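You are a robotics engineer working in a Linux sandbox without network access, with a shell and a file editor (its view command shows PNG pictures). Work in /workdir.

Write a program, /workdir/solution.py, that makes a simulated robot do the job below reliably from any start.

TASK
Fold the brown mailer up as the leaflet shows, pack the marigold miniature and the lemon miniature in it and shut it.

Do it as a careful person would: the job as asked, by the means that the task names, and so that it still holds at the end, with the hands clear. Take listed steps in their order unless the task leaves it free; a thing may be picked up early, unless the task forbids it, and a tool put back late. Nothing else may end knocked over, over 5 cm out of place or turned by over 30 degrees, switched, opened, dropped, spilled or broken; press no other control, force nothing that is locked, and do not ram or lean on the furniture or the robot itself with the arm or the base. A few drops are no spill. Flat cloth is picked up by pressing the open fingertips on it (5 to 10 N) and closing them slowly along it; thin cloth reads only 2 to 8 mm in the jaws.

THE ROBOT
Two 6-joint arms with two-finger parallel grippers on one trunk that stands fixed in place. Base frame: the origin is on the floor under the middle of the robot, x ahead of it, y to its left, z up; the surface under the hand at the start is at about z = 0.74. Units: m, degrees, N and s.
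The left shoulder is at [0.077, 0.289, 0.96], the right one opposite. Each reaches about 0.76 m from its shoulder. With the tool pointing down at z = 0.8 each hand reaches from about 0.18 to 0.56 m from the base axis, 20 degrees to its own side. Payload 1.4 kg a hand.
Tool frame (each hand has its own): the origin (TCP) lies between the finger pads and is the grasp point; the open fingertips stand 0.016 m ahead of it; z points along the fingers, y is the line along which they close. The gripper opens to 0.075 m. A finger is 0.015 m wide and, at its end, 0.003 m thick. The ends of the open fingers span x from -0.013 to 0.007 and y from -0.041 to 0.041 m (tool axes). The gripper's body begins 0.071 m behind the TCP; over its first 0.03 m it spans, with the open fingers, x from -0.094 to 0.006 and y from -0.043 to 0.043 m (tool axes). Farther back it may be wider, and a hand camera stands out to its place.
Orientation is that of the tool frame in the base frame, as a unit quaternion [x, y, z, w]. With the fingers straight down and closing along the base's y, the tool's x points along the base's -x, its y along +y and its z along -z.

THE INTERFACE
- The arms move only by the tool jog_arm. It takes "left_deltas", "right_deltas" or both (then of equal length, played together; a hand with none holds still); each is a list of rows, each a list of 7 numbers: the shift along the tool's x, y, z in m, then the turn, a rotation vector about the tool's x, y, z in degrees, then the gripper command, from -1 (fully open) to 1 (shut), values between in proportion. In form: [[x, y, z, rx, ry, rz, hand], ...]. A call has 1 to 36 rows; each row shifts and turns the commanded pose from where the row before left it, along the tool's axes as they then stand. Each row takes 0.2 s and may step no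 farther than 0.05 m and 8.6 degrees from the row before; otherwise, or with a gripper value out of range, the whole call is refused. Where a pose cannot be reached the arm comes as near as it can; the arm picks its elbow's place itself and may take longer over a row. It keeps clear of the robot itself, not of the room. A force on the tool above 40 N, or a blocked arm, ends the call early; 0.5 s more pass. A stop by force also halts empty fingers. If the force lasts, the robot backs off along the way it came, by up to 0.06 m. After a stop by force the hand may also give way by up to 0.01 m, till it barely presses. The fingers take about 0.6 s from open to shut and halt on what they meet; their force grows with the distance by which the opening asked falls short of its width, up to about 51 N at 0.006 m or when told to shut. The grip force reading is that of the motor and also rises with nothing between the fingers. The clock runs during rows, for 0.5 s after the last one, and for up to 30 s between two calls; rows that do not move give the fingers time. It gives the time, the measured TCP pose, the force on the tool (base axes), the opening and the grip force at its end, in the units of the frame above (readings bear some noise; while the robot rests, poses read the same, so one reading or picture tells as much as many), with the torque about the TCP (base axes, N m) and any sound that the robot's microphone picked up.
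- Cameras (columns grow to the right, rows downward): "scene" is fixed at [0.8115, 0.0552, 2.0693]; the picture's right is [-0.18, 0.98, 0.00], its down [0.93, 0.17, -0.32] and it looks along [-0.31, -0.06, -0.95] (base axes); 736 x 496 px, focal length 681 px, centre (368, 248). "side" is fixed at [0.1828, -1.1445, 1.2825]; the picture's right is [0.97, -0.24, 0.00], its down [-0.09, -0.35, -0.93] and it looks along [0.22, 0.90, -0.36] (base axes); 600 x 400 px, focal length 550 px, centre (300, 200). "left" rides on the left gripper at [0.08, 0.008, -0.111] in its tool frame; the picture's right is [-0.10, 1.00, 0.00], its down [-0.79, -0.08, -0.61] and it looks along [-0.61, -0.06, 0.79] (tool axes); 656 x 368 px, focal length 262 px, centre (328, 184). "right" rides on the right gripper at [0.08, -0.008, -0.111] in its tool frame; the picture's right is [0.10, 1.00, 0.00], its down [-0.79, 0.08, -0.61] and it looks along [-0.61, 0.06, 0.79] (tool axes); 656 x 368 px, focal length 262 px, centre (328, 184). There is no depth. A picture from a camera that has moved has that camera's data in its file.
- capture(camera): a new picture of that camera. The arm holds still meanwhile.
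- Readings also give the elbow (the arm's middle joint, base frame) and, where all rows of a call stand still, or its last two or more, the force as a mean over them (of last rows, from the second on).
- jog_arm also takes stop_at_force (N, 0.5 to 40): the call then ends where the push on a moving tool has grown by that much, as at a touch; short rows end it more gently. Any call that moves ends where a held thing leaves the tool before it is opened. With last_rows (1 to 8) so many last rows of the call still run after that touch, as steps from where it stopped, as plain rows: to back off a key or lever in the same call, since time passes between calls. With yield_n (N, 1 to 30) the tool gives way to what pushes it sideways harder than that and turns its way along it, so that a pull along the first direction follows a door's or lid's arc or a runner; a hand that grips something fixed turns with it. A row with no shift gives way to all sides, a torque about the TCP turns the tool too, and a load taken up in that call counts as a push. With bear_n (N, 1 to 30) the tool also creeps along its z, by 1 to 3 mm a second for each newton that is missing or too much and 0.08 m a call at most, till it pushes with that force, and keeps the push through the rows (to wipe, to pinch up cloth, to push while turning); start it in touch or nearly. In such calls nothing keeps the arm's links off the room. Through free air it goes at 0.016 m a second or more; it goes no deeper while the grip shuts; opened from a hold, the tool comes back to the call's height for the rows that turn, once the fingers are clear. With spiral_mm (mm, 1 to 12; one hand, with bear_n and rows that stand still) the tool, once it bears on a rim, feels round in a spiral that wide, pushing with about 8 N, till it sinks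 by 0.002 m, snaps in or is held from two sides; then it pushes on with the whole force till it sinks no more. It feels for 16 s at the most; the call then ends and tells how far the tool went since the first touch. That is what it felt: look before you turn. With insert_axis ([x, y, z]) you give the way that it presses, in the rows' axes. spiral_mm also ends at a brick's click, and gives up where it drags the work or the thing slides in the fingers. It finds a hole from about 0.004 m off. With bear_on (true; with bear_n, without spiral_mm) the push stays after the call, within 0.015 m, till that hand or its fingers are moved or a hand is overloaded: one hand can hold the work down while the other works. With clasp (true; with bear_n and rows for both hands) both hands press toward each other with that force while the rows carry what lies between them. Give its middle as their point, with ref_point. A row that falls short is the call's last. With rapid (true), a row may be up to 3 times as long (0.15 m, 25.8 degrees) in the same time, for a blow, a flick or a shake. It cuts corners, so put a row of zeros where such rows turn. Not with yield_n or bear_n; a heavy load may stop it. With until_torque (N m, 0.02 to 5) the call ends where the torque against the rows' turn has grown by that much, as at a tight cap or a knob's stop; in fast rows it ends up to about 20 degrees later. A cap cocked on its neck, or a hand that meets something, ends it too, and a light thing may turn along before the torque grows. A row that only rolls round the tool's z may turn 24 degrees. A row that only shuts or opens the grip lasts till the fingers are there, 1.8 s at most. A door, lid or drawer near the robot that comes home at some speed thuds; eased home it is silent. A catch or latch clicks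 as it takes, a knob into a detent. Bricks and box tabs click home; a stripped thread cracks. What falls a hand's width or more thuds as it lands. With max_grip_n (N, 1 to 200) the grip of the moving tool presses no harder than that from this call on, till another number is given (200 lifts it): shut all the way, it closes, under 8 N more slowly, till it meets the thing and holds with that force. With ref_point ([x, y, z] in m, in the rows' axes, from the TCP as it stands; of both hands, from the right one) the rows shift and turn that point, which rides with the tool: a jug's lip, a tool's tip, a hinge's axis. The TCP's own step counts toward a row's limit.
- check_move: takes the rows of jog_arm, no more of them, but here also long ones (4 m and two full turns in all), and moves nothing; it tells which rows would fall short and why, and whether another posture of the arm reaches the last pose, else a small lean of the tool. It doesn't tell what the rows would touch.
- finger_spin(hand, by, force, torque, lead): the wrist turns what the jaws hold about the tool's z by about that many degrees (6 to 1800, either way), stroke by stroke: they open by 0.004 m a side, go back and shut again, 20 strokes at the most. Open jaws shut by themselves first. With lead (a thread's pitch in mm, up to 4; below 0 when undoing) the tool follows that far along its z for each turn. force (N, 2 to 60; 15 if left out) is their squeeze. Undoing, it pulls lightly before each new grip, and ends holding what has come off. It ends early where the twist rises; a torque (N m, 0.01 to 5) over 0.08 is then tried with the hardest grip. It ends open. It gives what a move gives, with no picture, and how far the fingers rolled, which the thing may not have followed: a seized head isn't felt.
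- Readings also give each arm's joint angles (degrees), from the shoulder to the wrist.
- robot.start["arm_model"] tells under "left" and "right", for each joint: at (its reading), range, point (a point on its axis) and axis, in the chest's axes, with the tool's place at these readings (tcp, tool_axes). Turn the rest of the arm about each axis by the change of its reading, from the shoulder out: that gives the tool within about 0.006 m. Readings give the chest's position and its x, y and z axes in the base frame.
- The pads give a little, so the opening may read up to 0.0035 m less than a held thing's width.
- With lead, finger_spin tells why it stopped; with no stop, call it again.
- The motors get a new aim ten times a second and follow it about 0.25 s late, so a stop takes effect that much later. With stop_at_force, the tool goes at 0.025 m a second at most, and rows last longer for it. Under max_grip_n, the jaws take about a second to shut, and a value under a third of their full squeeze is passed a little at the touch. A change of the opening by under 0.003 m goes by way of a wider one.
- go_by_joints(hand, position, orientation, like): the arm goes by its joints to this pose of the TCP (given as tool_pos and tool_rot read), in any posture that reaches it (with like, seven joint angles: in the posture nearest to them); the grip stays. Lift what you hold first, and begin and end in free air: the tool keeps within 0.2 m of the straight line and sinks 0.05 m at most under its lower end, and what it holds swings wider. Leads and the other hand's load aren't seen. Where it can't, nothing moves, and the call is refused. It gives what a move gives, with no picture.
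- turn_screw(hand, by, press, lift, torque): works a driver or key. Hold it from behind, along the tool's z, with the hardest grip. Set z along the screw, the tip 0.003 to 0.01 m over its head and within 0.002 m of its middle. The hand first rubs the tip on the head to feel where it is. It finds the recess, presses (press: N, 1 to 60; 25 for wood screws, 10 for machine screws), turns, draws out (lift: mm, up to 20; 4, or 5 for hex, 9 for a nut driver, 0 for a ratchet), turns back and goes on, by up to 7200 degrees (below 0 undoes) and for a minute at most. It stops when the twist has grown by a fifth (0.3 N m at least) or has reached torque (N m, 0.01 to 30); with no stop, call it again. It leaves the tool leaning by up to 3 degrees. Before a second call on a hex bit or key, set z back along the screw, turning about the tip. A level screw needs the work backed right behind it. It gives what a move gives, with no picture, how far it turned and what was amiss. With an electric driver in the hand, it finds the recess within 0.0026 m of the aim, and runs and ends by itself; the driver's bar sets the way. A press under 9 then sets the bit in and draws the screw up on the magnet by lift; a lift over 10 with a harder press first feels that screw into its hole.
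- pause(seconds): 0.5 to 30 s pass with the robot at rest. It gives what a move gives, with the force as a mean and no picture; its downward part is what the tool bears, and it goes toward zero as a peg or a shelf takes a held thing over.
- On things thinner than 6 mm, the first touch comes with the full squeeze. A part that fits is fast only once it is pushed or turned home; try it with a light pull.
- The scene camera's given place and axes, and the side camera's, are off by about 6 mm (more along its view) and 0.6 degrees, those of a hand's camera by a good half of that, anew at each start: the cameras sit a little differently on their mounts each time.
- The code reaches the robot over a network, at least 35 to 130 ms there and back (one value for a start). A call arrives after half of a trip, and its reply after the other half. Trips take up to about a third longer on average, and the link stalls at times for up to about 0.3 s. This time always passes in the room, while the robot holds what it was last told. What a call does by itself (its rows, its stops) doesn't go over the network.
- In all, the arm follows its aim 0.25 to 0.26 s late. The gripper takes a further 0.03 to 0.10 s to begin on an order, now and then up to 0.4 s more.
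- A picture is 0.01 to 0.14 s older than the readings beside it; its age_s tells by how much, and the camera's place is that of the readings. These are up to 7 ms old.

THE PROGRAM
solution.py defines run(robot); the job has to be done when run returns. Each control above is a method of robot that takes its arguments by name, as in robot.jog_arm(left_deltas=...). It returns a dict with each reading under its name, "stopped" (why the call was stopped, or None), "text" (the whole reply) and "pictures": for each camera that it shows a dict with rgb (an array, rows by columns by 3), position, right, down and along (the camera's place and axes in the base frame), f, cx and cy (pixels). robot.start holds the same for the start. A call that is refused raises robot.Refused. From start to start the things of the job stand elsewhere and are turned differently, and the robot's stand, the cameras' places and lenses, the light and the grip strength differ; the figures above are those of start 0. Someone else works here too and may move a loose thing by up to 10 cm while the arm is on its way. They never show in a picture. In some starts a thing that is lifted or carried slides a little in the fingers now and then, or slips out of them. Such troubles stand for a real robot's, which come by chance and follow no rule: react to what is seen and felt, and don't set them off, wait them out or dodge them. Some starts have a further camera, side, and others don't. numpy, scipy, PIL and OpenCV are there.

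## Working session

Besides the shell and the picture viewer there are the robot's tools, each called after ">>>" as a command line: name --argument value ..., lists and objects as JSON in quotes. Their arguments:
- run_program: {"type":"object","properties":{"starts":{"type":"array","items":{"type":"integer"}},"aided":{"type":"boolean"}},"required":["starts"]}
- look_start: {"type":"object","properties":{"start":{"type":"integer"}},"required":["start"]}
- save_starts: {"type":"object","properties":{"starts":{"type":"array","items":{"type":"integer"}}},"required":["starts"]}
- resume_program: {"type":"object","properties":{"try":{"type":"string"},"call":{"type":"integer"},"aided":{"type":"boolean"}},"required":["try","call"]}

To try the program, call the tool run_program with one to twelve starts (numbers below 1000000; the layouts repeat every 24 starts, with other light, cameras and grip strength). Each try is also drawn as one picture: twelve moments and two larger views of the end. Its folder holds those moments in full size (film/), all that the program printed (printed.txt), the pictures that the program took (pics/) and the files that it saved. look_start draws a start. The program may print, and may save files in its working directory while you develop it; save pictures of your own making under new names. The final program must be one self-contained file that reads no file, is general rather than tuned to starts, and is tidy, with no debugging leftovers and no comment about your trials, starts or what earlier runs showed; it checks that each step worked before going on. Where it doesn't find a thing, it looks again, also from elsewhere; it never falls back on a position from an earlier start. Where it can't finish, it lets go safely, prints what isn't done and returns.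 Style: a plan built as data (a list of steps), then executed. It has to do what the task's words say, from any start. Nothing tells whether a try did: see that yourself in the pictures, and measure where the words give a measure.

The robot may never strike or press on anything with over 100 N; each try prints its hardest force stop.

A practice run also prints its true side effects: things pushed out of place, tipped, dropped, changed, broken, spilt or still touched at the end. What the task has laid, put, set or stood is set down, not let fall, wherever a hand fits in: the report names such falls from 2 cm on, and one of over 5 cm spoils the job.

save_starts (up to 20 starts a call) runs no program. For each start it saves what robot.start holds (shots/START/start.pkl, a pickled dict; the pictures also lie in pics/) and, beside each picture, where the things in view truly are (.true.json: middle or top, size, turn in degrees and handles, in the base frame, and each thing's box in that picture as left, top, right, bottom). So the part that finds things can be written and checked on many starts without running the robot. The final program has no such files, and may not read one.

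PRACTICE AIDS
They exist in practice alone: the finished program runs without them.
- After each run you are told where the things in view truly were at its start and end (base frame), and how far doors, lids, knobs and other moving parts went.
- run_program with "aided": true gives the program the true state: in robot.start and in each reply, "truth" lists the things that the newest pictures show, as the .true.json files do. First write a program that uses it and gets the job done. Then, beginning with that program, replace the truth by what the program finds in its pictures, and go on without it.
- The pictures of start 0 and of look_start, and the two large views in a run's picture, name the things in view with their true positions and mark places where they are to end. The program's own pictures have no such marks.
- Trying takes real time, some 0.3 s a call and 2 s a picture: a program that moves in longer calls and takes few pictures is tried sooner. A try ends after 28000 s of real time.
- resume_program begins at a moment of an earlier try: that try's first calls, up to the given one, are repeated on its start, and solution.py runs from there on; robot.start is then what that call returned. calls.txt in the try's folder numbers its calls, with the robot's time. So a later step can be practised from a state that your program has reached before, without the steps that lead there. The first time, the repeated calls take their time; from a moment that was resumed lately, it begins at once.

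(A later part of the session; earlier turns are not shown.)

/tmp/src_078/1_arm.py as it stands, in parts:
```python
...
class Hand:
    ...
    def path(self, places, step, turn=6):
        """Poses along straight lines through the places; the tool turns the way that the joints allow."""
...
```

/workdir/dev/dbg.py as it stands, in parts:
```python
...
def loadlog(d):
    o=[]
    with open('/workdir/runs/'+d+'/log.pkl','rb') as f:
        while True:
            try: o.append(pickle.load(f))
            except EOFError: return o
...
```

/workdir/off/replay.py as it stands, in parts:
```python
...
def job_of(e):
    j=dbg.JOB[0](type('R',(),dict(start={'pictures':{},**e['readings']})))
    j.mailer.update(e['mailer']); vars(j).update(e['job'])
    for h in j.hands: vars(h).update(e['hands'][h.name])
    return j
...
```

```bash
cd /workdir; cat src/1_arm.py; cat src/8_job.py; ls -d runs/078* tries/078* 2>/dev/null; ls
```

```text
"""Fold the brown mailer, pack the two miniatures in it and shut it.

Places on the mailer are in millimetres in its own frame: u runs along it, v toward the lid and z up
from the table. For the left hand u is mirrored, so one set of moves serves both sides.
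"""
import re
from collections import namedtuple
from contextlib import contextmanager

import cv2
import numpy as np
from scipy.linalg import block_diag
from scipy.optimize import least_squares
from scipy.spatial import cKDTree
from scipy.spatial.transform import Rotation

TABLE = 0.74
UP = np.array([0.0, 0, 1])


class Trouble(Exception):
    """A move did not go as meant."""


class Slip(Trouble):
    """What the jaws carried has left them."""


# ---------------------------------------------------------------- geometry

def vec(*numbers):
    return np.array(numbers, float)


def unit(v):
    return np.asarray(v, float) / np.linalg.norm(v)


def cos_sin(degrees):
    return np.cos(np.radians(degrees)), np.sin(np.radians(degrees))


def wrap(degrees):
    return (degrees + 180) % 360 - 180


def turn_by(rotvec):
    """The matrix of a rotation vector in degrees."""
    return cv2.Rodrigues(np.radians(np.asarray(rotvec, float)))[0]


def turn_of(matrix):
    """The rotation vector, in degrees, of a matrix."""
    return np.degrees(Rotation.from_matrix(matrix).as_rotvec())


def yawed(degrees):
    return turn_by([0, 0, degrees])


def attitude(lean_u, lean_v, heading):
    """Tool axes: fingers down, camera toward the heading, and then the wrist leant toward +u and +v."""
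    return turn_by([-lean_v, lean_u, 0]) @ yawed(heading) @ np.diag([1.0, -1, -1])


class Frame(dict):
    """A place on the table: x, y and yaw."""

    @property
    def centre(self):
        return vec(self["x"], self["y"], TABLE)

    @property
    def axes(self):
        return yawed(self["yaw"])

    def toward(self, goal, share):
        return Frame(x=self["x"] + share * (goal["x"] - self["x"]), y=self["y"] + share * (goal["y"] - self["y"]),
                     yaw=self["yaw"] + share * wrap(goal["yaw"] - self["yaw"]))

    def near(self, other, distance, degrees):
        return np.linalg.norm(other.centre - self.centre) < distance and abs(wrap(other["yaw"] - self["yaw"])) < degrees


# ---------------------------------------------------------------- the arms

LIMITS = np.array([[-148, 173], [-88, 118], [34, 175], [-88, 88], [2, 178], [-118, 118]], float)
STIFFNESS = vec(300, 450, 250, 13, 15, 15)           # N m per radian
FRICTION = vec(0.08, 0.2, 0.12, 0.58, 0.62, 0.65)    # degrees that a joint trails its command
PLAY = vec(0.1, 0.07, 0.04, 0.12, 0.16, 0.15)        # degrees that it trails its own reading
SAG = vec(0, 0, 0.11, 0.45, 0.42, 0)                 # degrees per N m that it gives unseen
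LINKS = np.array([[0.02, 0, 0], [0, 0, 0.264], [-0.06, 0, 0.245], [0, 0, 0.0733], [0, 0, 0], [0.044, 0, 0.167]])
TIP = vec(0, 0, 0.016)

Arm = namedtuple("Arm", "position axes joints joint_axes")


def forward(sign, q):
    """The arm's pose at the joint angles q; sign is 1 for the left arm and -1 for the right."""
    local = np.array([[0, 0, -sign], [0, 1, 0], [0, 1, 0], [0, 1, 0], [-sign, 0, 0], [0, 0, -sign]], float)
    position, axes, joints, joint_axes = vec(0.06, sign * 0.3, 0.96), np.eye(3), [], []
    for axis, angle, link in zip(local, q - vec(0, 0, 0, 0, 90, 0), LINKS):
        joints.append(position)
        joint_axes.append(axes @ axis)
        axes = axes @ turn_by(axis * angle)
        position = position + axes @ link
    return Arm(position, axes, np.array(joints), np.array(joint_axes))


def inverse(sign, position, axes):
    """Joint angles for a tool pose; they lie beyond the limits where it is out of reach."""
    wrist = position - axes @ LINKS[5] - vec(0.06, sign * 0.3, 0.96)
    azimuth = np.degrees(np.arctan2(wrist[1], wrist[0]))
    local = yawed(-azimuth) @ axes
    sway = np.degrees(np.arcsin(-local[1, 2]))
    pitch = np.degrees(np.arctan2(local[0, 2], local[2, 2])) % 360
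    rest = (turn_by([0, pitch, 0]) @ turn_by([sway, 0, 0])).T @ local
    roll = np.degrees(np.arctan2(rest[1, 0], rest[0, 0]))
    c, s = cos_sin(pitch)
    out, up = np.hypot(wrist[0], wrist[1]) - 0.02 - 0.0733 * s, wrist[2] - 0.0733 * c
    upper, fore, span = 0.264, np.hypot(0.06, 0.245), np.hypot(out, up)
    stretch = (span ** 2 - upper ** 2 - fore ** 2) / (2 * upper * fore)
    bend = np.arccos(np.clip(stretch, -1, 1)) - max(stretch - 1, 0)
    shoulder = np.degrees(np.arctan2(out, up) - np.arctan2(fore * np.sin(bend), upper + fore * np.cos(bend)))
    elbow = np.degrees(bend + np.arctan2(0.06, 0.245))
    return vec(-sign * azimuth, shoulder, elbow, pitch - shoulder - elbow, 90 - sign * sway, -sign * roll)


def torques(arm, point, force):
    return (np.cross(point - arm.joints, force) * arm.joint_axes).sum(1)


def sag(sign, q):
    """How far the arm's weight bends each joint beyond its reading."""
    arm = forward(sign, q)
    masses = ((0.9, arm.joints[2:4].mean(0), 3), (0.8, arm.joints[3] / 4 + arm.joints[4] * 3 / 4, 4),
              (0.7, arm.position + arm.axes @ vec(-0.035, 0, -0.09), 6))
    return SAG * sum(torques(arm, point, vec(0, 0, -9.81 * mass)) * (np.arange(6) < n) for mass, point, n in masses)


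# A fingertip place in the frame that the hand works in. lean: see attitude; gap: the opening; jaw: 1 or -1 puts the
# inner or outer fingertip there instead of their middle; push: the force to exert there, in N.
At = namedtuple("At", "u v z lean gap jaw push", defaults=(0, 0, (0, 0, 0)))
Pose = namedtuple("Pose", "position axes gap")

FAST, BRISK, SLOW, CREEP = 0.035, 0.02, 0.008, 0.005    # metres in a row


class Link:
    """The robot and its latest readings."""

    def __init__(self, robot):
        self.robot, self.readings, self.clicks, self.hands = robot, dict(robot.start), 0, []

    def call(self, control, **arguments):
        try:
            reply = getattr(self.robot, control)(**arguments)
        except self.robot.Refused as refusal:
            raise Trouble(str(refusal))
        self.readings.update(reply)
        self.clicks += reply["text"].count("click")
        return reply

    def wait(self, seconds):
        self.call("pause", seconds=seconds)

    def play(self, paths, carrying=False, **options):
        """Lead each hand through its list of poses, one pose a row, all hands together."""
        paths = {hand: [hand.within_reach(pose) for pose in poses] for hand, poses in paths.items() if poses}
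        while paths:
            length = min(36, max(map(len, paths.values())))
            paths = {hand: poses + poses[-1:] * (length - len(poses)) for hand, poses in paths.items()}
            rows = {hand.name + "_deltas": [hand.row_to(pose) for pose in poses[:length]] for hand, poses in paths.items()}
            reply = self.call("jog_arm", **rows, **options)
            stop = reply["stopped"] or ("a pose was out of reach" if "out of reach" in reply["text"] else "")
            if not stop:
                paths = {hand: poses[length:] for hand, poses in paths.items() if poses[length:]}
            elif "held thing" in stop and not carrying:    # card that springs from the jaws; both hands must aim anew
                row = re.search(r"row (\d+)", stop)
                paths = {hand: paths[hand][int(row[1]) - 1 if row else 0:] if hand in paths else [hand.wanted] * 2 for hand in self.hands}
                for hand, poses in paths.items():
                    hand.sent, hand.wanted = hand.reading, poses[0]
            else:
                for hand in self.hands if reply["stopped"] else paths:
                    hand.sent = hand.reading
                    hand.start_afresh()
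                raise Slip(stop) if "held thing" in stop else Trouble(stop)


class Hand:
    """One arm, moved by where its fingers truly are rather than by where they are read."""

    def __init__(self, link, name, frame):
        self.link, self.name, self.frame = link, name, frame
        self.sign = 1 if name == "left" else -1
        self.gap, self.held, self.load = 75, None, None
        self.sent = self.reading    # the robot's commanded pose
        self.forget_calibration()
        link.hands.append(self)

    def forget_calibration(self):
        self.offsets, self.shift, self.mount = np.zeros(6), np.zeros(3), np.zeros(6)
        self.start_afresh()

    def start_afresh(self):
        self.drag = np.zeros(6)    # -1 to 1: the way that each joint last moved
        self.trim = np.zeros(3)
        self.wanted = self.pose

    @property
    def reading(self):
        readings = self.link.readings
        return vec(*readings[self.name + "_tool_pos"]), Rotation.from_quat(readings[self.name + "_tool_rot"]).as_matrix()

    @property
    def joints(self):
        """The joint angles, corrected for all but the calibration."""
        q = inverse(self.sign, *self.reading)
        return q + sag(self.sign, q) - PLAY * self.drag

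    @property
    def arm(self):
        arm = forward(self.sign, self.joints + self.offsets)
        return arm._replace(position=arm.position + self.shift, joints=arm.joints + self.shift)

    @property
    def pose(self):
        return Pose(*self.arm[:2], self.gap)

    @property
    def opening(self):
        return 1000 * self.link.readings[self.name + "_opening"]

    @property
    def force(self):
        return vec(*self.link.readings[self.name + "_ft_force"])

    @property
    def fingertips(self):
        pose = self.pose
        return pose.position + pose.axes @ TIP

    @property
    def tip(self):
        """The fingertips' place in the frame that the hand works in."""
        return 1000 * self.frame.axes.T @ (self.fingertips - self.frame.centre) * vec(-self.sign, 1, 1)

    def joints_for(self, pose):
        return inverse(self.sign, pose.position + self.trim - self.shift, pose.axes) - self.offsets

    def margin(self, place):
        """Degrees left to the nearest joint limit there; below 0 it is out of reach."""
        q = self.joints_for(self.pose_at(place))
        return min((q - LIMITS[:, 0]).min(), (LIMITS[:, 1] - q).min())

    def within_reach(self, pose):
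        """The pose, with the tool leant about its fingertips by as little as lets the arm reach it."""
        def leant(turn):
            axes = turn_by(turn) @ pose.axes
            return Pose(pose.position + (pose.axes - axes) @ TIP, axes, pose.gap)

        turn = np.zeros(3)
        while np.linalg.norm(turn) < 12:
            margin = self.margin(leant(turn))
            if margin > 3:
                return leant(turn)
            slope = vec(*(self.margin(leant(turn + nudge)) for nudge in np.eye(3) / 10)) - margin
            turn = (np.linalg.norm(turn) + 0.5) * unit(turn + 0.5 * unit(slope + 1e-9))
        raise Trouble(f"the {self.name} hand cannot reach that far")

    def row_to(self, pose):
        """The row that brings the fingers to a pose, leading them by what friction and weight hold back."""
        q = self.joints_for(pose)
        self.drag = np.clip(self.drag + 1.5 * (q - self.joints_for(self.wanted)) / FRICTION, -1, 1)
        position, axes = forward(self.sign, q - sag(self.sign, q) + (FRICTION + PLAY) * self.drag)[:2]
        before, before_axes = self.sent
        shift, turn = before_axes.T @ (position - before), turn_of(before_axes.T @ axes)
        share = 1 / max(1, np.linalg.norm(shift) / 0.048, np.linalg.norm(turn) / 8.3)
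        self.sent = before + before_axes @ shift * share, before_axes @ turn_by(turn * share)
        self.wanted, self.gap = pose, pose.gap
        return [float(number) for number in (*shift * share, *turn * share, 1 - 2 * pose.gap / 75)]

    def pose_at(self, at, frame=None):
        if isinstance(at, Pose):
            return at
        side, frame = -self.sign, frame or self.frame
        lean_u, lean_v, heading = at.lean
        axes = frame.axes @ attitude(side * lean_u, lean_v, heading if side > 0 else 180 - heading)
        tip = frame.centre + frame.axes @ vec(side * at.u, at.v, at.z) / 1000
        position = tip - axes @ (TIP + vec(0, side * at.jaw * at.gap / 2000, 0))
        return self.pushing(Pose(position, axes, at.gap), frame.axes @ (vec(*at.push) * vec(side, 1, 1)))

    def swung(self, at, pivot, rotvec):
        """The pose at a place after a turn about a pivot; the push is not turned."""
        mirror, axes = vec(-self.sign, 1, 1), self.frame.axes
        pose, pivot = self.pose_at(at._replace(push=(0, 0, 0))), self.frame.centre + axes @ (pivot * mirror) / 1000
        turn = turn_by(axes @ (-self.sign * mirror * rotvec))
        return self.pushing(Pose(pivot + turn @ (pose.position - pivot), turn @ pose.axes, at.gap), axes @ (mirror * at.push))

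    @contextmanager
    def working_in(self, frame):
        usual, self.frame = self.frame, frame
        try:
            yield
        finally:
            self.frame = usual

    def pushing(self, pose, force):
        """The pose to ask for so that the fingertips, held at the given one, exert the force."""
        if not np.any(force):
            return pose
        q = inverse(self.sign, pose.position - self.shift, pose.axes)
        load = torques(forward(self.sign, q), pose.position + pose.axes @ TIP - self.shift, force)
        arm = forward(self.sign, q + np.degrees(load / STIFFNESS))
        return Pose(arm.position + self.shift, arm.axes, pose.gap)

    def upright(self, tip, force=0, heading=180, gap=0):
        """The pose with the fingertips at a point of the robot's frame that leans least toward the shoulder."""
        inward = unit(vec(0.06, self.sign * 0.3) - tip[:2])
        for lean in range(0, 50, 2):
            axes = attitude(*lean * inward, heading)
            pose = Pose(tip - axes @ TIP, axes, gap)
            if self.margin(pose) > 6:
                break
        return self.pushing(pose, force)

    def path(self, places, step, turn=6):
        """Poses along straight lines through the places; the tool turns the way that the joints allow."""
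        poses, last = [], self.wanted
        for goal in map(self.pose_at, places):
            q0, q1 = (inverse(self.sign, pose.position - self.shift, pose.axes) for pose in (last, goal))
            sweep = [forward(self.sign, q0 + (q1 - q0) * t).axes for t in np.linspace(0, 1, 7)]
            swing = 6 * max(np.linalg.norm(turn_of(a.T @ b)) for a, b in zip(sweep, sweep[1:]))
            shift = goal.position - last.position
            n = int(np.ceil(max(np.linalg.norm(shift) / step, swing / turn, 0.5)))
            poses += [Pose(last.position + shift * t, forward(self.sign, q0 + (q1 - q0) * t).axes, goal.gap)
                      for t in np.arange(1, n + 1) / n]
            last = goal
        return poses

    def go(self, *places, step=BRISK, turn=6, **options):
        self.link.play({self: self.path(places, step, turn)}, **options)

    def settle(self):
        """In free air: trim away what the fingertips still miss their place by."""
        wanted = self.wanted
        miss = wanted.position + wanted.axes @ TIP - self.fingertips
        self.trim = self.trim + miss
        self.wanted = wanted._replace(position=wanted.position - miss)

    def grip(self, gap, **options):
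        self.link.play({self: [self.wanted._replace(gap=gap)] * 4}, **options)

    def check_pinch(self):
        if self.opening < 0.4:
            raise Trouble("the jaws caught no card")

    def feel(self, u, v, lean, gap=0, level=0):
        """Lower the fingertips till they bear on something at about that level; gives the height to ask for to just touch it."""
        self.go(At(u, v, level + 15, lean, gap), step=0.012)
        self.settle()
        self.go(At(u, v, level + 12.5, lean, gap), At(u, v, level + 8, lean, gap), step=CREEP)
        free, droop = self.force[2], self.tip[2] - level - 8
        for z in level + np.arange(3.5, -9, -2.2):
            self.go(At(u, v, z, lean, gap), step=CREEP)
            load, short = self.force[2] - free, self.tip[2] - droop - z
            if load > 3 or (load > 1 and short > 1):
                return z + max(short, 0) + 0.1 * load
        raise Trouble("felt nothing under the fingers")

    def hold_down(self, u, v, lean, gap=0, force=17):
        self.feel(u, v, lean, gap)
        self.held = At(*self.tip, lean, gap)
        self.go(self.held._replace(push=(0, 0, -force)), step=CREEP)

    def ease_off(self):
        self.go(self.held, self.held._replace(z=self.held.z + 12), step=SLOW)

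    def withdraw(self):
        """From anywhere: loosen the jaws, draw back along the fingers and go out to the arm's own side."""
        self.start_afresh()
        self.grip(min(self.opening + 20, 75) if self.opening > 0.4 else 0, max_grip_n=200)
        pose = self.wanted
        ways = [pose._replace(position=pose.position - back * pose.axes[:, 2] + 0.02 * UP) for back in (0.09, 0.07, 0.05, 0.03)]
        self.go(next((way for way in ways if self.margin(way) > 3), pose), step=0.012)
        x, y, z = self.wanted.position
        out = vec(np.clip(x, 0.36, 0.47), self.sign * max(self.sign * y, 0.26), max(z, TABLE + 0.14))
        self.go(Pose(out, attitude(0, 20 * self.sign, 180), pose.gap), step=0.015)
        aimed = forward(self.sign, inverse(self.sign, *self.reading) + FRICTION * self.drag)
        if np.linalg.norm(turn_of(aimed.axes.T @ self.sent[1])) > 3:    # a call that ended early has left the two at odds
            self.sent = aimed[:2]


# ---------------------------------------------------------------- the plan

class Job(Shutter):
    def let_go(self):
        """Set down what is carried, release what is held and draw both hands clear."""
        for hand in self.hands:
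            if self.holds_miniature(hand):
                hand.start_afresh()
                u, v, z = hand.tip
                if u < 150 and self.locked:
                    self.carry(hand, dict(u=u, v=v - 4, z=78), dict(u=190, v=-25, z=78))
                self.put_aside(hand)
            hand.load = None
            hand.withdraw()
        self.rest()

    def recover(self):
        self.let_go()
        if self.calibrated:
            self.look("back", "lid", "front")
            if not self.mailer["lying"] and self.lid_angle < 100:
                self.face_mailer("back", "lid", "front")

    def attempt(self, step):
        for tried in range(TRIES):
            try:
                if tried:
                    self.recover()
                step.action(self, *step.arguments)
                return True
            except Trouble as trouble:
                print(f"Trouble in trying to {step.what}: {trouble}")
        return False


Step = namedtuple("Step", "what action arguments", defaults=((),))
TRIES = 4
PLAN = [
    Step("find the mailer and calibrate the arms on it", Job.calibrate_all),
    Step("move the marigold miniature out of the way", Job.set_aside, ("marigold",)),
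    Step("move the lemon miniature out of the way", Job.set_aside, ("lemon",)),
    Step("fold the back wall", Job.fold_back),
    Step("stand the mailer on its base", Job.stand_up),
    Step("fold the front wall", Job.fold_front),
    Step("fold the right ears in", Job.fold_ears, ("right",)),
    Step("fold the left ears in", Job.fold_ears, ("left",)),
    Step("roll and lock the left wall", Job.fold_side, ("left",)),
    Step("roll and lock the right wall", Job.fold_side, ("right",)),
    Step("pack the marigold miniature", Job.pack, ("marigold",)),
    Step("pack the lemon miniature", Job.pack, ("lemon",)),
    Step("fold the left wing", Job.fold_wing, ("left",)),
    Step("fold the right wing", Job.fold_wing, ("right",)),
    Step("fold the tuck flap", Job.fold_tuck),
    Step("fold the lid forward", Job.fold_lid),
    Step("shut the lid", Job.shut_lid),
]


def run(robot):
    job = Job(robot)
    for number, step in enumerate(PLAN):
        if not job.attempt(step):
            print("Not done: " + "; ".join(step.what for step in PLAN[number:]))
            break
    try:
        job.let_go()
    except Trouble as trouble:
        print(f"The hands could not be drawn clear: {trouble}")
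runs/078_start100
runs/078_start102
runs/078_start103
runs/078_start104
runs/078_start107
runs/078_start110
runs/078_start111
runs/078_start116
runs/078_start117
runs/078_start119
runs/078_start97
runs/078_start98
avg.py
build.py
dev
fitarm.py
fitkp.py
geo.py
last.sh
mont.py
o.sh
off
pics
runs
s.sh
seg.sh
shots
solution.py
src
start0
survey.py
top.py
v
z.py
```

```bash
cd /workdir; cat runs/078_start102/printed.txt; wc -l runs/078_start102/calls.txt; grep -n "" runs/078_start102/calls.txt | tail -330 | head -75 | cut -c1-220; ls runs/078_start102 runs/078_start102/pics | tail -70 | tr '\n' ' '; ls runs | grep -E "start(6|30|54)$"; cat src/4_watch.py
```

```text
Trouble in trying to fold the back wall: the finger did not meet the flap's edge
Trouble in trying to pack the lemon miniature: could not get a hand to the lemon miniature
Trouble in trying to pack the lemon miniature: could not get a hand to the lemon miniature
Trouble in trying to pack the lemon miniature: could not get a hand to the lemon miniature
Trouble in trying to pack the lemon miniature: could not get a hand to the lemon miniature
Not done: pack the lemon miniature; fold the left wing; fold the right wing; fold the tuck flap; fold the lid forward; shut the lid
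644 runs/078_start102/calls.txt
315:315 520.1 s pause
316:316 522.9 s jog_arm
317:317 524.0 s jog_arm
318:318 524.1 s capture
319:319 524.1 s capture
320:320 524.2 s capture
321:321 526.1 s jog_arm
322:322 527.2 s jog_arm
323:323 528.2 s jog_arm
324:324 528.9 s jog_arm
325:325 529.7 s jog_arm
326:326 530.4 s jog_arm
327:327 531.2 s jog_arm
328:328 531.9 s jog_arm
329:329 532.7 s jog_arm
330:330 534.6 s jog_arm
331:331 537.6 s jog_arm
332:332 542.1 s pause
333:333 543.9 s jog_arm
334:334 545.3 s jog_arm
335:335 545.3 s capture
336:336 545.4 s capture
337:337 545.4 s capture
338:338 547.7 s jog_arm
339:339 549.1 s jog_arm
340:340 552.0 s jog_arm
341:341 553.8 s jog_arm
342:342 555.3 s jog_arm
343:343 557.4 s jog_arm
344:344 558.8 s jog_arm
345:345 560.0 s jog_arm
346:346 561.2 s jog_arm
347:347 563.0 s jog_arm
348:348 565.5 s jog_arm
349:349 566.7 s jog_arm
350:350 568.3 s jog_arm
351:351 569.8 s jog_arm
352:352 572.2 s jog_arm
353:353 574.5 s jog_arm
354:354 577.3 s jog_arm
355:355 578.8 s jog_arm
356:356 578.9 s capture
357:357 578.9 s capture
358:358 579.0 s capture
359:359 579.0 s capture
360:360 583.6 s jog_arm
361:361 584.4 s jog_arm
362:362 585.3 s jog_arm
363:363 586.2 s jog_arm
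364:364 586.9 s jog_arm
365:365 589.5 s jog_arm
366:366 589.5 s capture
367:367 589.6 s capture
368:368 589.6 s capture
369:369 592.0 s jog_arm
370:370 593.4 s jog_arm
371:371 594.3 s jog_arm
372:372 595.3 s jog_arm
373:373 596.0 s jog_arm
374:374 596.8 s jog_arm
375:375 597.5 s jog_arm
376:376 598.4 s jog_arm
377:377 599.1 s jog_arm
378:378 601.7 s jog_arm
379:379 603.8 s jog_arm
380:380 608.0 s jog_arm
381:381 611.5 s pause
382:382 614.3 s jog_arm
383:383 615.5 s jog_arm
384:384 615.5 s capture
385:385 615.6 s capture
386:386 615.6 s capture
387:387 617.5 s jog_arm
388:388 618.7 s jog_arm
389:389 619.6 s jog_arm
563_scene.json 563_scene.png 568_scene.json 568_scene.png 573_scene.json 573_scene.png 581_scene.json 581_scene.png 582_side.json 582_side.png 583_left.json 583_left.png 584_right.json 584_right.png 586_scene.json 586_scene.png 587_side.json 587_side.png 588_left.json 588_left.png 589_right.json 589_right.png 590_scene.json 590_scene.png 592_scene.json 592_scene.png 597_scene.json 597_scene.png 602_scene.json 602_scene.png 607_scene.json 607_scene.png 612_scene.json 612_scene.png 617_scene.json 617_scene.png 622_scene.json 622_scene.png 630_scene.json 630_scene.png 631_side.json 631_side.png 632_left.json 632_left.png 633_right.json 633_right.png 635_scene.json 635_scene.png 636_side.json 636_side.png 637_left.json 637_left.png 638_right.json 638_right.png 639_scene.json 639_scene.png 641_scene.json 641_scene.png 646_scene.json 646_scene.png 651_scene.json 651_scene.png 656_scene.json 656_scene.png 661_scene.json 661_scene.png 666_scene.json 666_scene.png 671_scene.json 671_scene.png 074_start30
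076_start54


# ---------------------------------------------------------------- knowing where things are

HOME = Frame(x=0.415, y=0, yaw=-90)
SURVEY = (At(110, -40, 90, (10, 10, 15)), At(150, -50, 130, (-20, 0, 15)), At(170, -30, 120, (-10, -50, 300)),
          At(70, -70, 90, (50, -10, 270)), At(90, 0, 80, (0, -10, 270)), At(150, -70, 90, (50, 10, 195)),
          At(60, -50, 120, (30, -40, 225)), At(0, -10, 100, (-20, -30, 240)), At(70, 0, 130, (50, 10, 180)))
REST = At(400, -120, 215, (0, 0, 270))
TUCKED_IN = At(120, -115, 215, (0, 0, 270))
STANDBY = At(210, -20, 115, (26, -10, -90))


class Watcher:
    """The robot with its hands and cameras, and what it knows of the mailer."""

    def __init__(self, robot):
        self.link, self.mailer = Link(robot), Mailer()
        self.left, self.right = self.hands = [Hand(self.link, name, self.mailer) for name in ("left", "right")]
        self.fixed = {name: None for name in ("scene", "side") if name in robot.start["pictures"]}
        self.calibrated = False

    def other(self, hand):
        return self.right if hand is self.left else self.left

    def together(self, moves, step=BRISK, **options):
        self.link.play({hand: hand.path(places, step) for hand, places in moves.items()}, **options)

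    def rest(self, place=REST):
        self.together({hand: [hand.pose_at(place, HOME)] for hand in self.hands}, step=FAST)

    def stand_by(self, *hands):
        self.together({hand: [hand.pose_at(STANDBY, HOME)] for hand in hands or self.hands}, step=0.03)

    def view(self, camera):
        view = View(self.link.call("capture", camera=camera)["pictures"][camera])
        if self.fixed.get(camera):
            view.place(*self.fixed[camera], 0.03, 0.0003)
        for hand in self.hands:
            if hand.name == camera:
                position, axes = hand.reading
                view.mounted = axes.T @ (view.position - position), axes.T @ view.axes
                view.place(*camera_of(hand, hand.joints, view.mounted, hand.offsets, hand.shift, hand.mount), 0.2, 0.001)
            view.hide(solids_of(hand, hand.name == camera))
        return view

    def find_blank(self):
        for place in (REST, TUCKED_IN):
            self.rest(place)
            view = self.view("scene")
            share, found = read_mailer([view], find_shape(view, self.mailer), ())
            if share > 0.5:
                self.mailer.update(found, lying=1)
                return view
        raise Trouble("found no flat mailer")

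    def survey(self, hand):
        """Calibrate an arm by looking at the flat blank in several postures."""
        sightings = []
        for place in SURVEY:
            hand.go(hand.pose_at(place, HOME), step=FAST)
            view = self.view(hand.name)
            view.place(*view.nominal, 5, 0.02)
            share, information = aim_camera(view, self.mailer, (14, 6, 6, 3)[min(len(sightings), 3)])
            if share > 0.55:
                noise = np.linalg.inv(information + 1e-6 * np.eye(6)) + np.diag(vec(0.12, 0.12, 0.12, 0.0005, 0.0005, 0.0005) ** 2)
                sightings.append((hand.joints, view.mounted, view.position, view.axes, np.linalg.cholesky(np.linalg.inv(noise)).T / 1.5))
                calibrate(hand, sightings)
                hand.wanted = hand.pose
        hand.go(hand.pose_at(REST, HOME), step=FAST)
        if len(sightings) < 6:
            raise Trouble(f"the {hand.name} camera made out too little of the mailer")
        share, seen = read_mailer([self.view("scene")], self.mailer, ())
        if share < 0.5 or not seen.near(self.mailer, 0.003, 1):
            raise Trouble("the mailer was moved meanwhile")

    def calibrate_all(self):
        self.fixed = dict.fromkeys(self.fixed)
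        for hand in self.hands:
            hand.forget_calibration()
        view = self.find_blank()
        self.rest()
        view.place(*view.nominal, 0.6, vec(0.006, 0.006, 0.012))
        fit_mailer([view], self.mailer, {}, (5, 4, 3, 3))
        self.fixed["scene"] = view.position, view.axes
        if "side" in self.fixed:
            view = self.view("side")
            view.place(*view.nominal, 0.8, vec(0.02, 0.02, 0.008))
            aim_camera(view, self.mailer, 2.5)
            self.fixed["side"] = view.position, view.axes
        for hand in self.hands:
            self.survey(hand)
        self.calibrated = True

    def views(self):
        """Pictures from the fixed cameras and from the hands that are well above the table."""
        return [self.view(camera) for camera in (*self.fixed, *(hand.name for hand in self.hands if hand.tip[2] > 50))]

    def look(self, *creases):
        """Measure the mailer's place and the named creases; where it does not fit as expected, search for it."""
        share, found = search_mailer(self.views(), self.mailer, creases)
        if share < 0.5:
            raise Trouble("the mailer is not to be made out")
        self.mailer.update(found)

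    @contextmanager
    def held(self, hand, take, leave, *creases):
        """One hand holds the mailer while the other works; after a trouble, that one is drawn out first."""
        taken_at = Frame(self.mailer)
        take(hand)
        try:
            self.look(*creases)
            if not self.mailer.near(taken_at, 0.015, 7):
                raise Trouble("the mailer has moved")
            yield
        except Trouble:
            self.other(hand).withdraw()
            raise
        finally:
            with hand.working_in(taken_at):
                leave(hand)

    def require(self, crease, low, high=180):
        if not low <= self.mailer[crease] <= high:
            raise Trouble(f"the {crease} crease stands at {self.mailer[crease]:.0f} degrees")

    def raise_until(self, panel, height, move, look):
        """Repeat a move till a panel is seen to stand so high."""
        for _ in range(3):
            if self.mailer.height(panel) < height:
                move()
                look()
        if self.mailer.height(panel) < height:
            raise Trouble(f"the {panel} panel does not stay up")
```

```bash
cd /workdir; cat off/reach.py; cat build.py; cat dev/probe.py | head -60
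```

```text
"joint margins of every move, over logged calibrations and box offsets"
import sys; sys.path.insert(0,'/workdir/off')
from replay import *
import collections,itertools
cals=[[e for e in dbg.loadlog(f'073_start{s}') if e['control']=='cal'][0] for s in (0,1,2,3,5,7,9,10,15,16)]
worst,reach,shelf=(collections.defaultdict(list) for _ in range(3)); BODY=np.vstack([*HAND_PARTS,block((75,100),(-14,14),(-105,-132))]); state={}
def line():
    f=sys._getframe(); o=[]
    while f:
        if f.f_code.co_filename.endswith('core.py') and f.f_code.co_name not in('play','go','together','sweep','<genexpr>','<listcomp>','grip','hold_down','ease_off'): o.append(f'{f.f_code.co_name}:{f.f_lineno}')
        f=f.f_back
    return o[0]
def play(self,paths,**k):
    for h,poses in paths.items():
        Q=np.array([h.joints_for(p) for p in poses]); M=np.minimum(Q-LIMITS[:,0],LIMITS[:,1]-Q); i,j=np.unravel_index(M.argmin(),M.shape)
        worst[line()].append((M.min(),f'q{j+1}={Q[i,j]:.0f} row{i+1}/{len(poses)} {h.name} {state["tag"]}'))
        def far(p):
            R=p.axes; w=p.position-h.shift-R@LINKS[5]-vec(0.06,h.sign*0.3,0.96); l=yawed(-np.degrees(np.arctan2(w[1],w[0])))@R; c,s_=cos_sin(np.degrees(np.arctan2(l[0,2],l[2,2]))); return 1000*(0.5085-np.hypot(np.hypot(*w[:2])-0.02-0.0733*s_,w[2]-0.0733*c))
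        F=[far(p) for p in poses]; reach[line()].append((min(F),f'row{np.argmin(F)+1}/{len(poses)} {h.name} {state["tag"]}'))
        C=[1000*np.maximum(X_[:,0]-0.18,X_[:,2]-0.89).min() for p in poses for X_ in [BODY@p.axes.T+p.position]]; shelf[line()].append((min(C),f'row{np.argmin(C)+1}/{len(poses)} {h.name} {state["tag"]}')); h.wanted=poses[-1]; h.gap=poses[-1].gap
Link.play=play; Link.wait=lambda *a:0; Hand.settle=Hand.check_pinch=lambda s:0; Hand.pose=property(lambda s:s.__dict__.get('wanted') or Pose(vec(0.3,0.4*s.sign,0.95),attitude(0,0,180),0))
def feel(s,u,v,lean,gap=0,level=0): s.go(At(u,v,level,lean,gap)); return level
Hand.feel=feel
Watcher.look=lambda *a,**k:0; Watcher.require=lambda *a:0; Watcher.raise_until=lambda s,p,h,m,l:(m(),l()); Hand.withdraw=lambda s:0; Packer.check_hold=Packer.locate=lambda *a,**k:0
def audit(offs,stages):
    for c,(dx,dy,dyaw) in itertools.product(range(len(cals)),offs):
        j=job_of(cals[c]); state['tag']=f'cal{c} {dx,dy,dyaw}'
        for st,ang in stages:
            j.mailer.update(Mailer({dbg.LONG[k]:v for k,v in ang.items()}),x=X+dx/1000,y=dy/1000,yaw=-90+dyaw)
            for h in j.hands: h.wanted=h.pose_at(STANDBY,HOME)
            try: eval(st)
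            except Trouble as t: pass
X=float(sys.argv[1]); d=eval(sys.argv[2]); S=[('j.fold_front()',dict(B=72,F=52))]
for s in('left','right'): S+=[(f'j.fold_ears("{s}")',dict(B=72,F=86)),(f'j.fold_side("{s}")',dict(B=72,F=78)),(f'j.fold_wing("{s}")',dict(B=86,F=86))]
S+=[('j.seen_in_tray(j.right,"lemon")',dict(B=86)),('j.fold_tuck()',dict(B=86)),('j.fold_lid()',dict(B=86,T=52)),('j.shut_lid()',dict(B=86,L=27,T=52))]
if __name__=='__main__':
    audit([(0,0,0)]+([(d[0],0,0),(-d[0],0,0),(0,d[0],d[1]),(0,d[0],-d[1]),(0,-d[0],d[1]),(0,-d[0],-d[1])] if d[0] else []),S)
    for name,D,lim in (('joint',worst,5),('reach',reach,float(sys.argv[3])),('shelf',shelf,float(sys.argv[3]))):
        for k,v in sorted(D.items(),key=lambda kv:min(kv[1])):
            if min(v)[0]<lim and not(name=='joint' and 'q3=' in min(v)[1] and 'q3=1' not in min(v)[1][:4]+'x'*(min(v)[1][5]==' ')  ) and not (name=='joint' and min(v)[1][:3]=='q3=' and float(min(v)[1].split()[0][3:])<90): print(name,'%-22s %5.1f %s'%(k,*min(v)))
import glob
open('/workdir/dev/core.py','w').write(''.join(open(f).read() for f in sorted(glob.glob('/workdir/src/[0-9]*.py'))))
import sys; sys.path.insert(0,'/workdir/dev')
from dbg import *
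@guard
def run(robot):
    d=Dev(robot,truth=False); d.plan(); d.do('let_go')
```

```bash
cd /workdir; grep -n "upright" -B12 -A10 src/5_fold.py | head -120; cat > off/cover.py <<'E'
import sys,glob,json; sys.path.insert(0,'/workdir/off')
from replay import *
c=[e for e in dbg.loadlog('073_start0') if e['control']=='cal'][0]
j=job_of(c); j.mailer.update(x=0.415,y=0,yaw=-90,back=86)
for f in sorted(glob.glob('/workdir/shots/*/pics/*scene.true.json'),key=lambda s:int(s.split('/')[3])):
    t=json.load(open(f)); t=t if isinstance(t,list) else t.get('things',t)
    if f.split('/')[3]=='0': print(str(t)[:900])
    break
E
python off/cover.py; ls shots | tr '\n' ' '; ls shots/0 shots/0/pics
```

```text
56-
57-    def drag_blank(self, goal):
58-        """Press two fingers on the blank and slide it toward a place, by a turn of 50 degrees at most."""
59-        mailer = self.mailer
60-        turn, shift = np.clip(1.1 * wrap(goal["yaw"] - mailer["yaw"]), -50, 50), goal.centre - mailer.centre
61-        pairs = np.array([[(*spot, 0) for spot in pair[::k]] for pair in DRAG_SPOTS for k in (1, -1)]) / 1000
62-        pair = max(pairs, key=lambda pair: (yawed(mailer["yaw"] + turn / 2) @ unit(pair[0] - pair[1]))[1])
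63-
64-        def spot(hand, t):
65-            return mailer.centre + shift * t + yawed(mailer["yaw"] + turn * t) @ pair[self.hands.index(hand)]
66-
67-        def place(hand, t, z, press=0, pull=0):
68:            return hand.upright(spot(hand, t) + UP * z / 1000, pull * unit(spot(hand, t + 0.01) - spot(hand, t)) - press * UP)
69-
70-        self.together({hand: [place(hand, 0, 60), place(hand, 0, 12)] for hand in self.hands}, step=FAST)
71-        for hand in self.hands:
72-            hand.settle()
73-        self.together({hand: [place(hand, 0, 1), place(hand, 0, 1, 7)] for hand in self.hands}, step=CREEP)
74-        self.together({hand: [place(hand, t, 1, 7, 3) for t in np.linspace(0, 1, 9)] for hand in self.hands}, step=0.004)
75:        self.together({hand: [hand.upright(hand.fingertips), hand.upright(hand.fingertips + 0.06 * UP)] for hand in self.hands}, step=SLOW)
76-        mailer.update(x=goal["x"], y=goal["y"], yaw=wrap(mailer["yaw"] + 0.9 * turn))
77-        self.rest()
78-
79-    @property
80-    def sideways(self):
81-        return Frame(x=0.39, y=-0.01, yaw=0) if wrap(self.mailer["yaw"] + 90) > 0 else Frame(x=0.39, y=0.01, yaw=180)
82-
83-    def lay_sideways(self):
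84-        self.look()
85-        goal = self.sideways
--
309-        hand = getattr(self, side)
310-        ears = {which: f"{side} {which} ear" for which in ("back", "front")}
311-        with self.held(self.other(hand), self.hold_inside, self.leave_inside, "back", "lid", "front", *ears.values()):
312-            self.nudge_back(hand)
313-            for which, ear in ears.items():
314-                if self.mailer[ear] < 70:
315-                    self.fold_ear(hand, which)
316-        self.face_mailer("back", "lid", "front", *ears.values(), within=0.014)
317-        for ear in ears.values():
318-            self.require(ear, 70, 115)
319-
320-    def nudge_back(self, hand):
321:        """The back wall stays where it is pushed within some degrees: push it upright by the wing."""
322-        lean = (48, -6, -88)
323-        hand.go(At(200, 20, 90, (40, -4, -100)), At(185, 112, 95, lean), At(104, 112, 95, lean), step=0.025)
324-        hand.settle()
325-        hand.go(At(104, 42, 100, lean), step=0.01)
326-        hand.go(At(104, 75, 100, lean), At(190, 75, 95, lean), At(200, 20, 90, (35, -4, -110)))
327-
328-    def nudge_front(self, hand):
329-        lean = (32, -18, 205)
330-        hand.go(At(170, -50, 70, lean), At(125, -90, 50, lean), At(72, -88, 38, lean), step=0.025)
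331-        hand.go(At(72, -52, 38, lean), step=SLOW)
332-        hand.go(At(72, -80, 40, lean), At(130, -85, 60, lean), At(190, -30, 90, (30, -10, -100)))
333-
334-    def lift_side(self, hand):
335-        """Raise the side flap by its edge, so that a finger fits under it."""
336-        hand.go(At(230, 0, 80, (10, 0, -90)), step=0.03)
337-        self.lift_edge(hand, Flap((90.8, 0), (1, 0)), 111.2, -90,
338-                       ((1.5, 10, 6), (3, 10, 6), (5, 10, 6), (9, 10, 6), (20, 10, 5), (35, 5, 4), (47, 0, 3)))
339-
340-    def raise_side(self, hand, sweep):
341:        """Slide a finger along the table under the side flap and sweep that upright."""
342-        flap, lean = Flap((90.8, -9), (1, 0)), (40, 0, -90)
343-
344-        def behind(rows, force):
345-            return [flap.behind(angle, radius, (lean_u, lean_v, -90), force * (angle > 20)) for angle, radius, lean_u, lean_v in rows]
346-
347-        hand.go(At(220, -9, 40, lean), step=0.03)
348-        hand.go(At(198, -9, hand.feel(218, -9, lean) + 2, lean), *behind(sweep[:2], 0), step=SLOW)
349-        hand.go(*behind(sweep[2:], 1), step=0.012)
350-        self.link.wait(4)
351-        hand.go(*behind(sweep[-2:1:-1], 0))
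--
384-        hand.go(At(88, -40, 80, ASTRIDE_WALL, 24), At(170, -40, 110, (20, -15, -90), 24))
385-
386-    def fold_side(self, side):
387-        hand, mailer = getattr(self, side), self.mailer
388-        outer, top, inner = creases = [f"{side} {panel}" for panel in ("outer", "top", "inner")]
389-
390-        def look():
391-            self.stand_by(hand)
392-            self.look("back", "lid", outer, top)
393-
394-        if side not in self.locked:
395-            with self.held(self.other(hand), self.hold_inside, self.leave_inside, "back", "lid", "front", *creases):
396:                if not self.locked:    # a locked wall keeps the back and the front upright
397-                    self.nudge_back(hand)
398-                    self.nudge_front(hand)
399-                self.raise_until(inner, 11, lambda: self.lift_side(hand), look)
400-                self.raise_until(inner, 45, lambda: self.raise_side(hand, BY_THE_INNER_WALL), look)
401-                self.raise_until(outer, 32, lambda: self.raise_side(hand, BY_THE_OUTER_WALL), look)
402-                clicks, standing = self.link.clicks, mailer[outer] > 80    # only a locked wall stands by itself
403-                try:
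404-                    self.roll_side(hand)
405-                    self.lock_side(hand)
406-                finally:
[{'name': 'brown mailer', 'centre': [0.407, 0.022, 0.741], 'size': [0.181, 0.107, 0.002], 'yaw': -76.0, 'tilt': 0, 'foot_top_z': [0.74, 0.742], 'box': [343, 247, 436, 302]}, {'name': 'marigold miniature', 'centre': [0.483, 0.322, 0.748], 'size': [0.052, 0.074, 0.016], 'yaw': -43.0, 'tilt': 0, 'foot_top_z': [0.74, 0.756], 'box': [510, 311, 555, 357]}, {'name': 'brown mailer inside', 'top': [0.411, 0.023, 0.742], 'size': [0.142, 0.081], 'yaw': -76.0}, {'name': 'lemon miniature', 'centre': [0.482, -0.346, 0.748], 'size': [0.052, 0.074, 0.016], 'yaw': 129.0, 'tilt': 0, 'foot_top_z': [0.74, 0.756], 'box': [185, 255, 225, 299]}, {'name': 'brown mailer left front ear', 'centre': [0.304, 0.111, 0.741], 'handles': [[0.303, 0.13, 0.741]], 'moves': 'turns', 'axis': [0.97, 0.24, 0.0], 'pivot': [0.307, 0.088, 0.741], 'now': -0.0, 'shut_open': [90.0, 0.0]}, {'name': 'brown mailer left outer wall', 'ce
0 1 10 11 12 13 14 15 16 17 18 19 2 20 21 22 23 3 4 5 6 7 8 9 shots/0:
pics
start.pkl

shots/0/pics:
000_left.json
000_left.png
000_left.true.json
000_right.json
000_right.png
000_right.true.json
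000_scene.json
000_scene.png
000_scene.true.json
000_side.json
000_side.png
000_side.true.json
```

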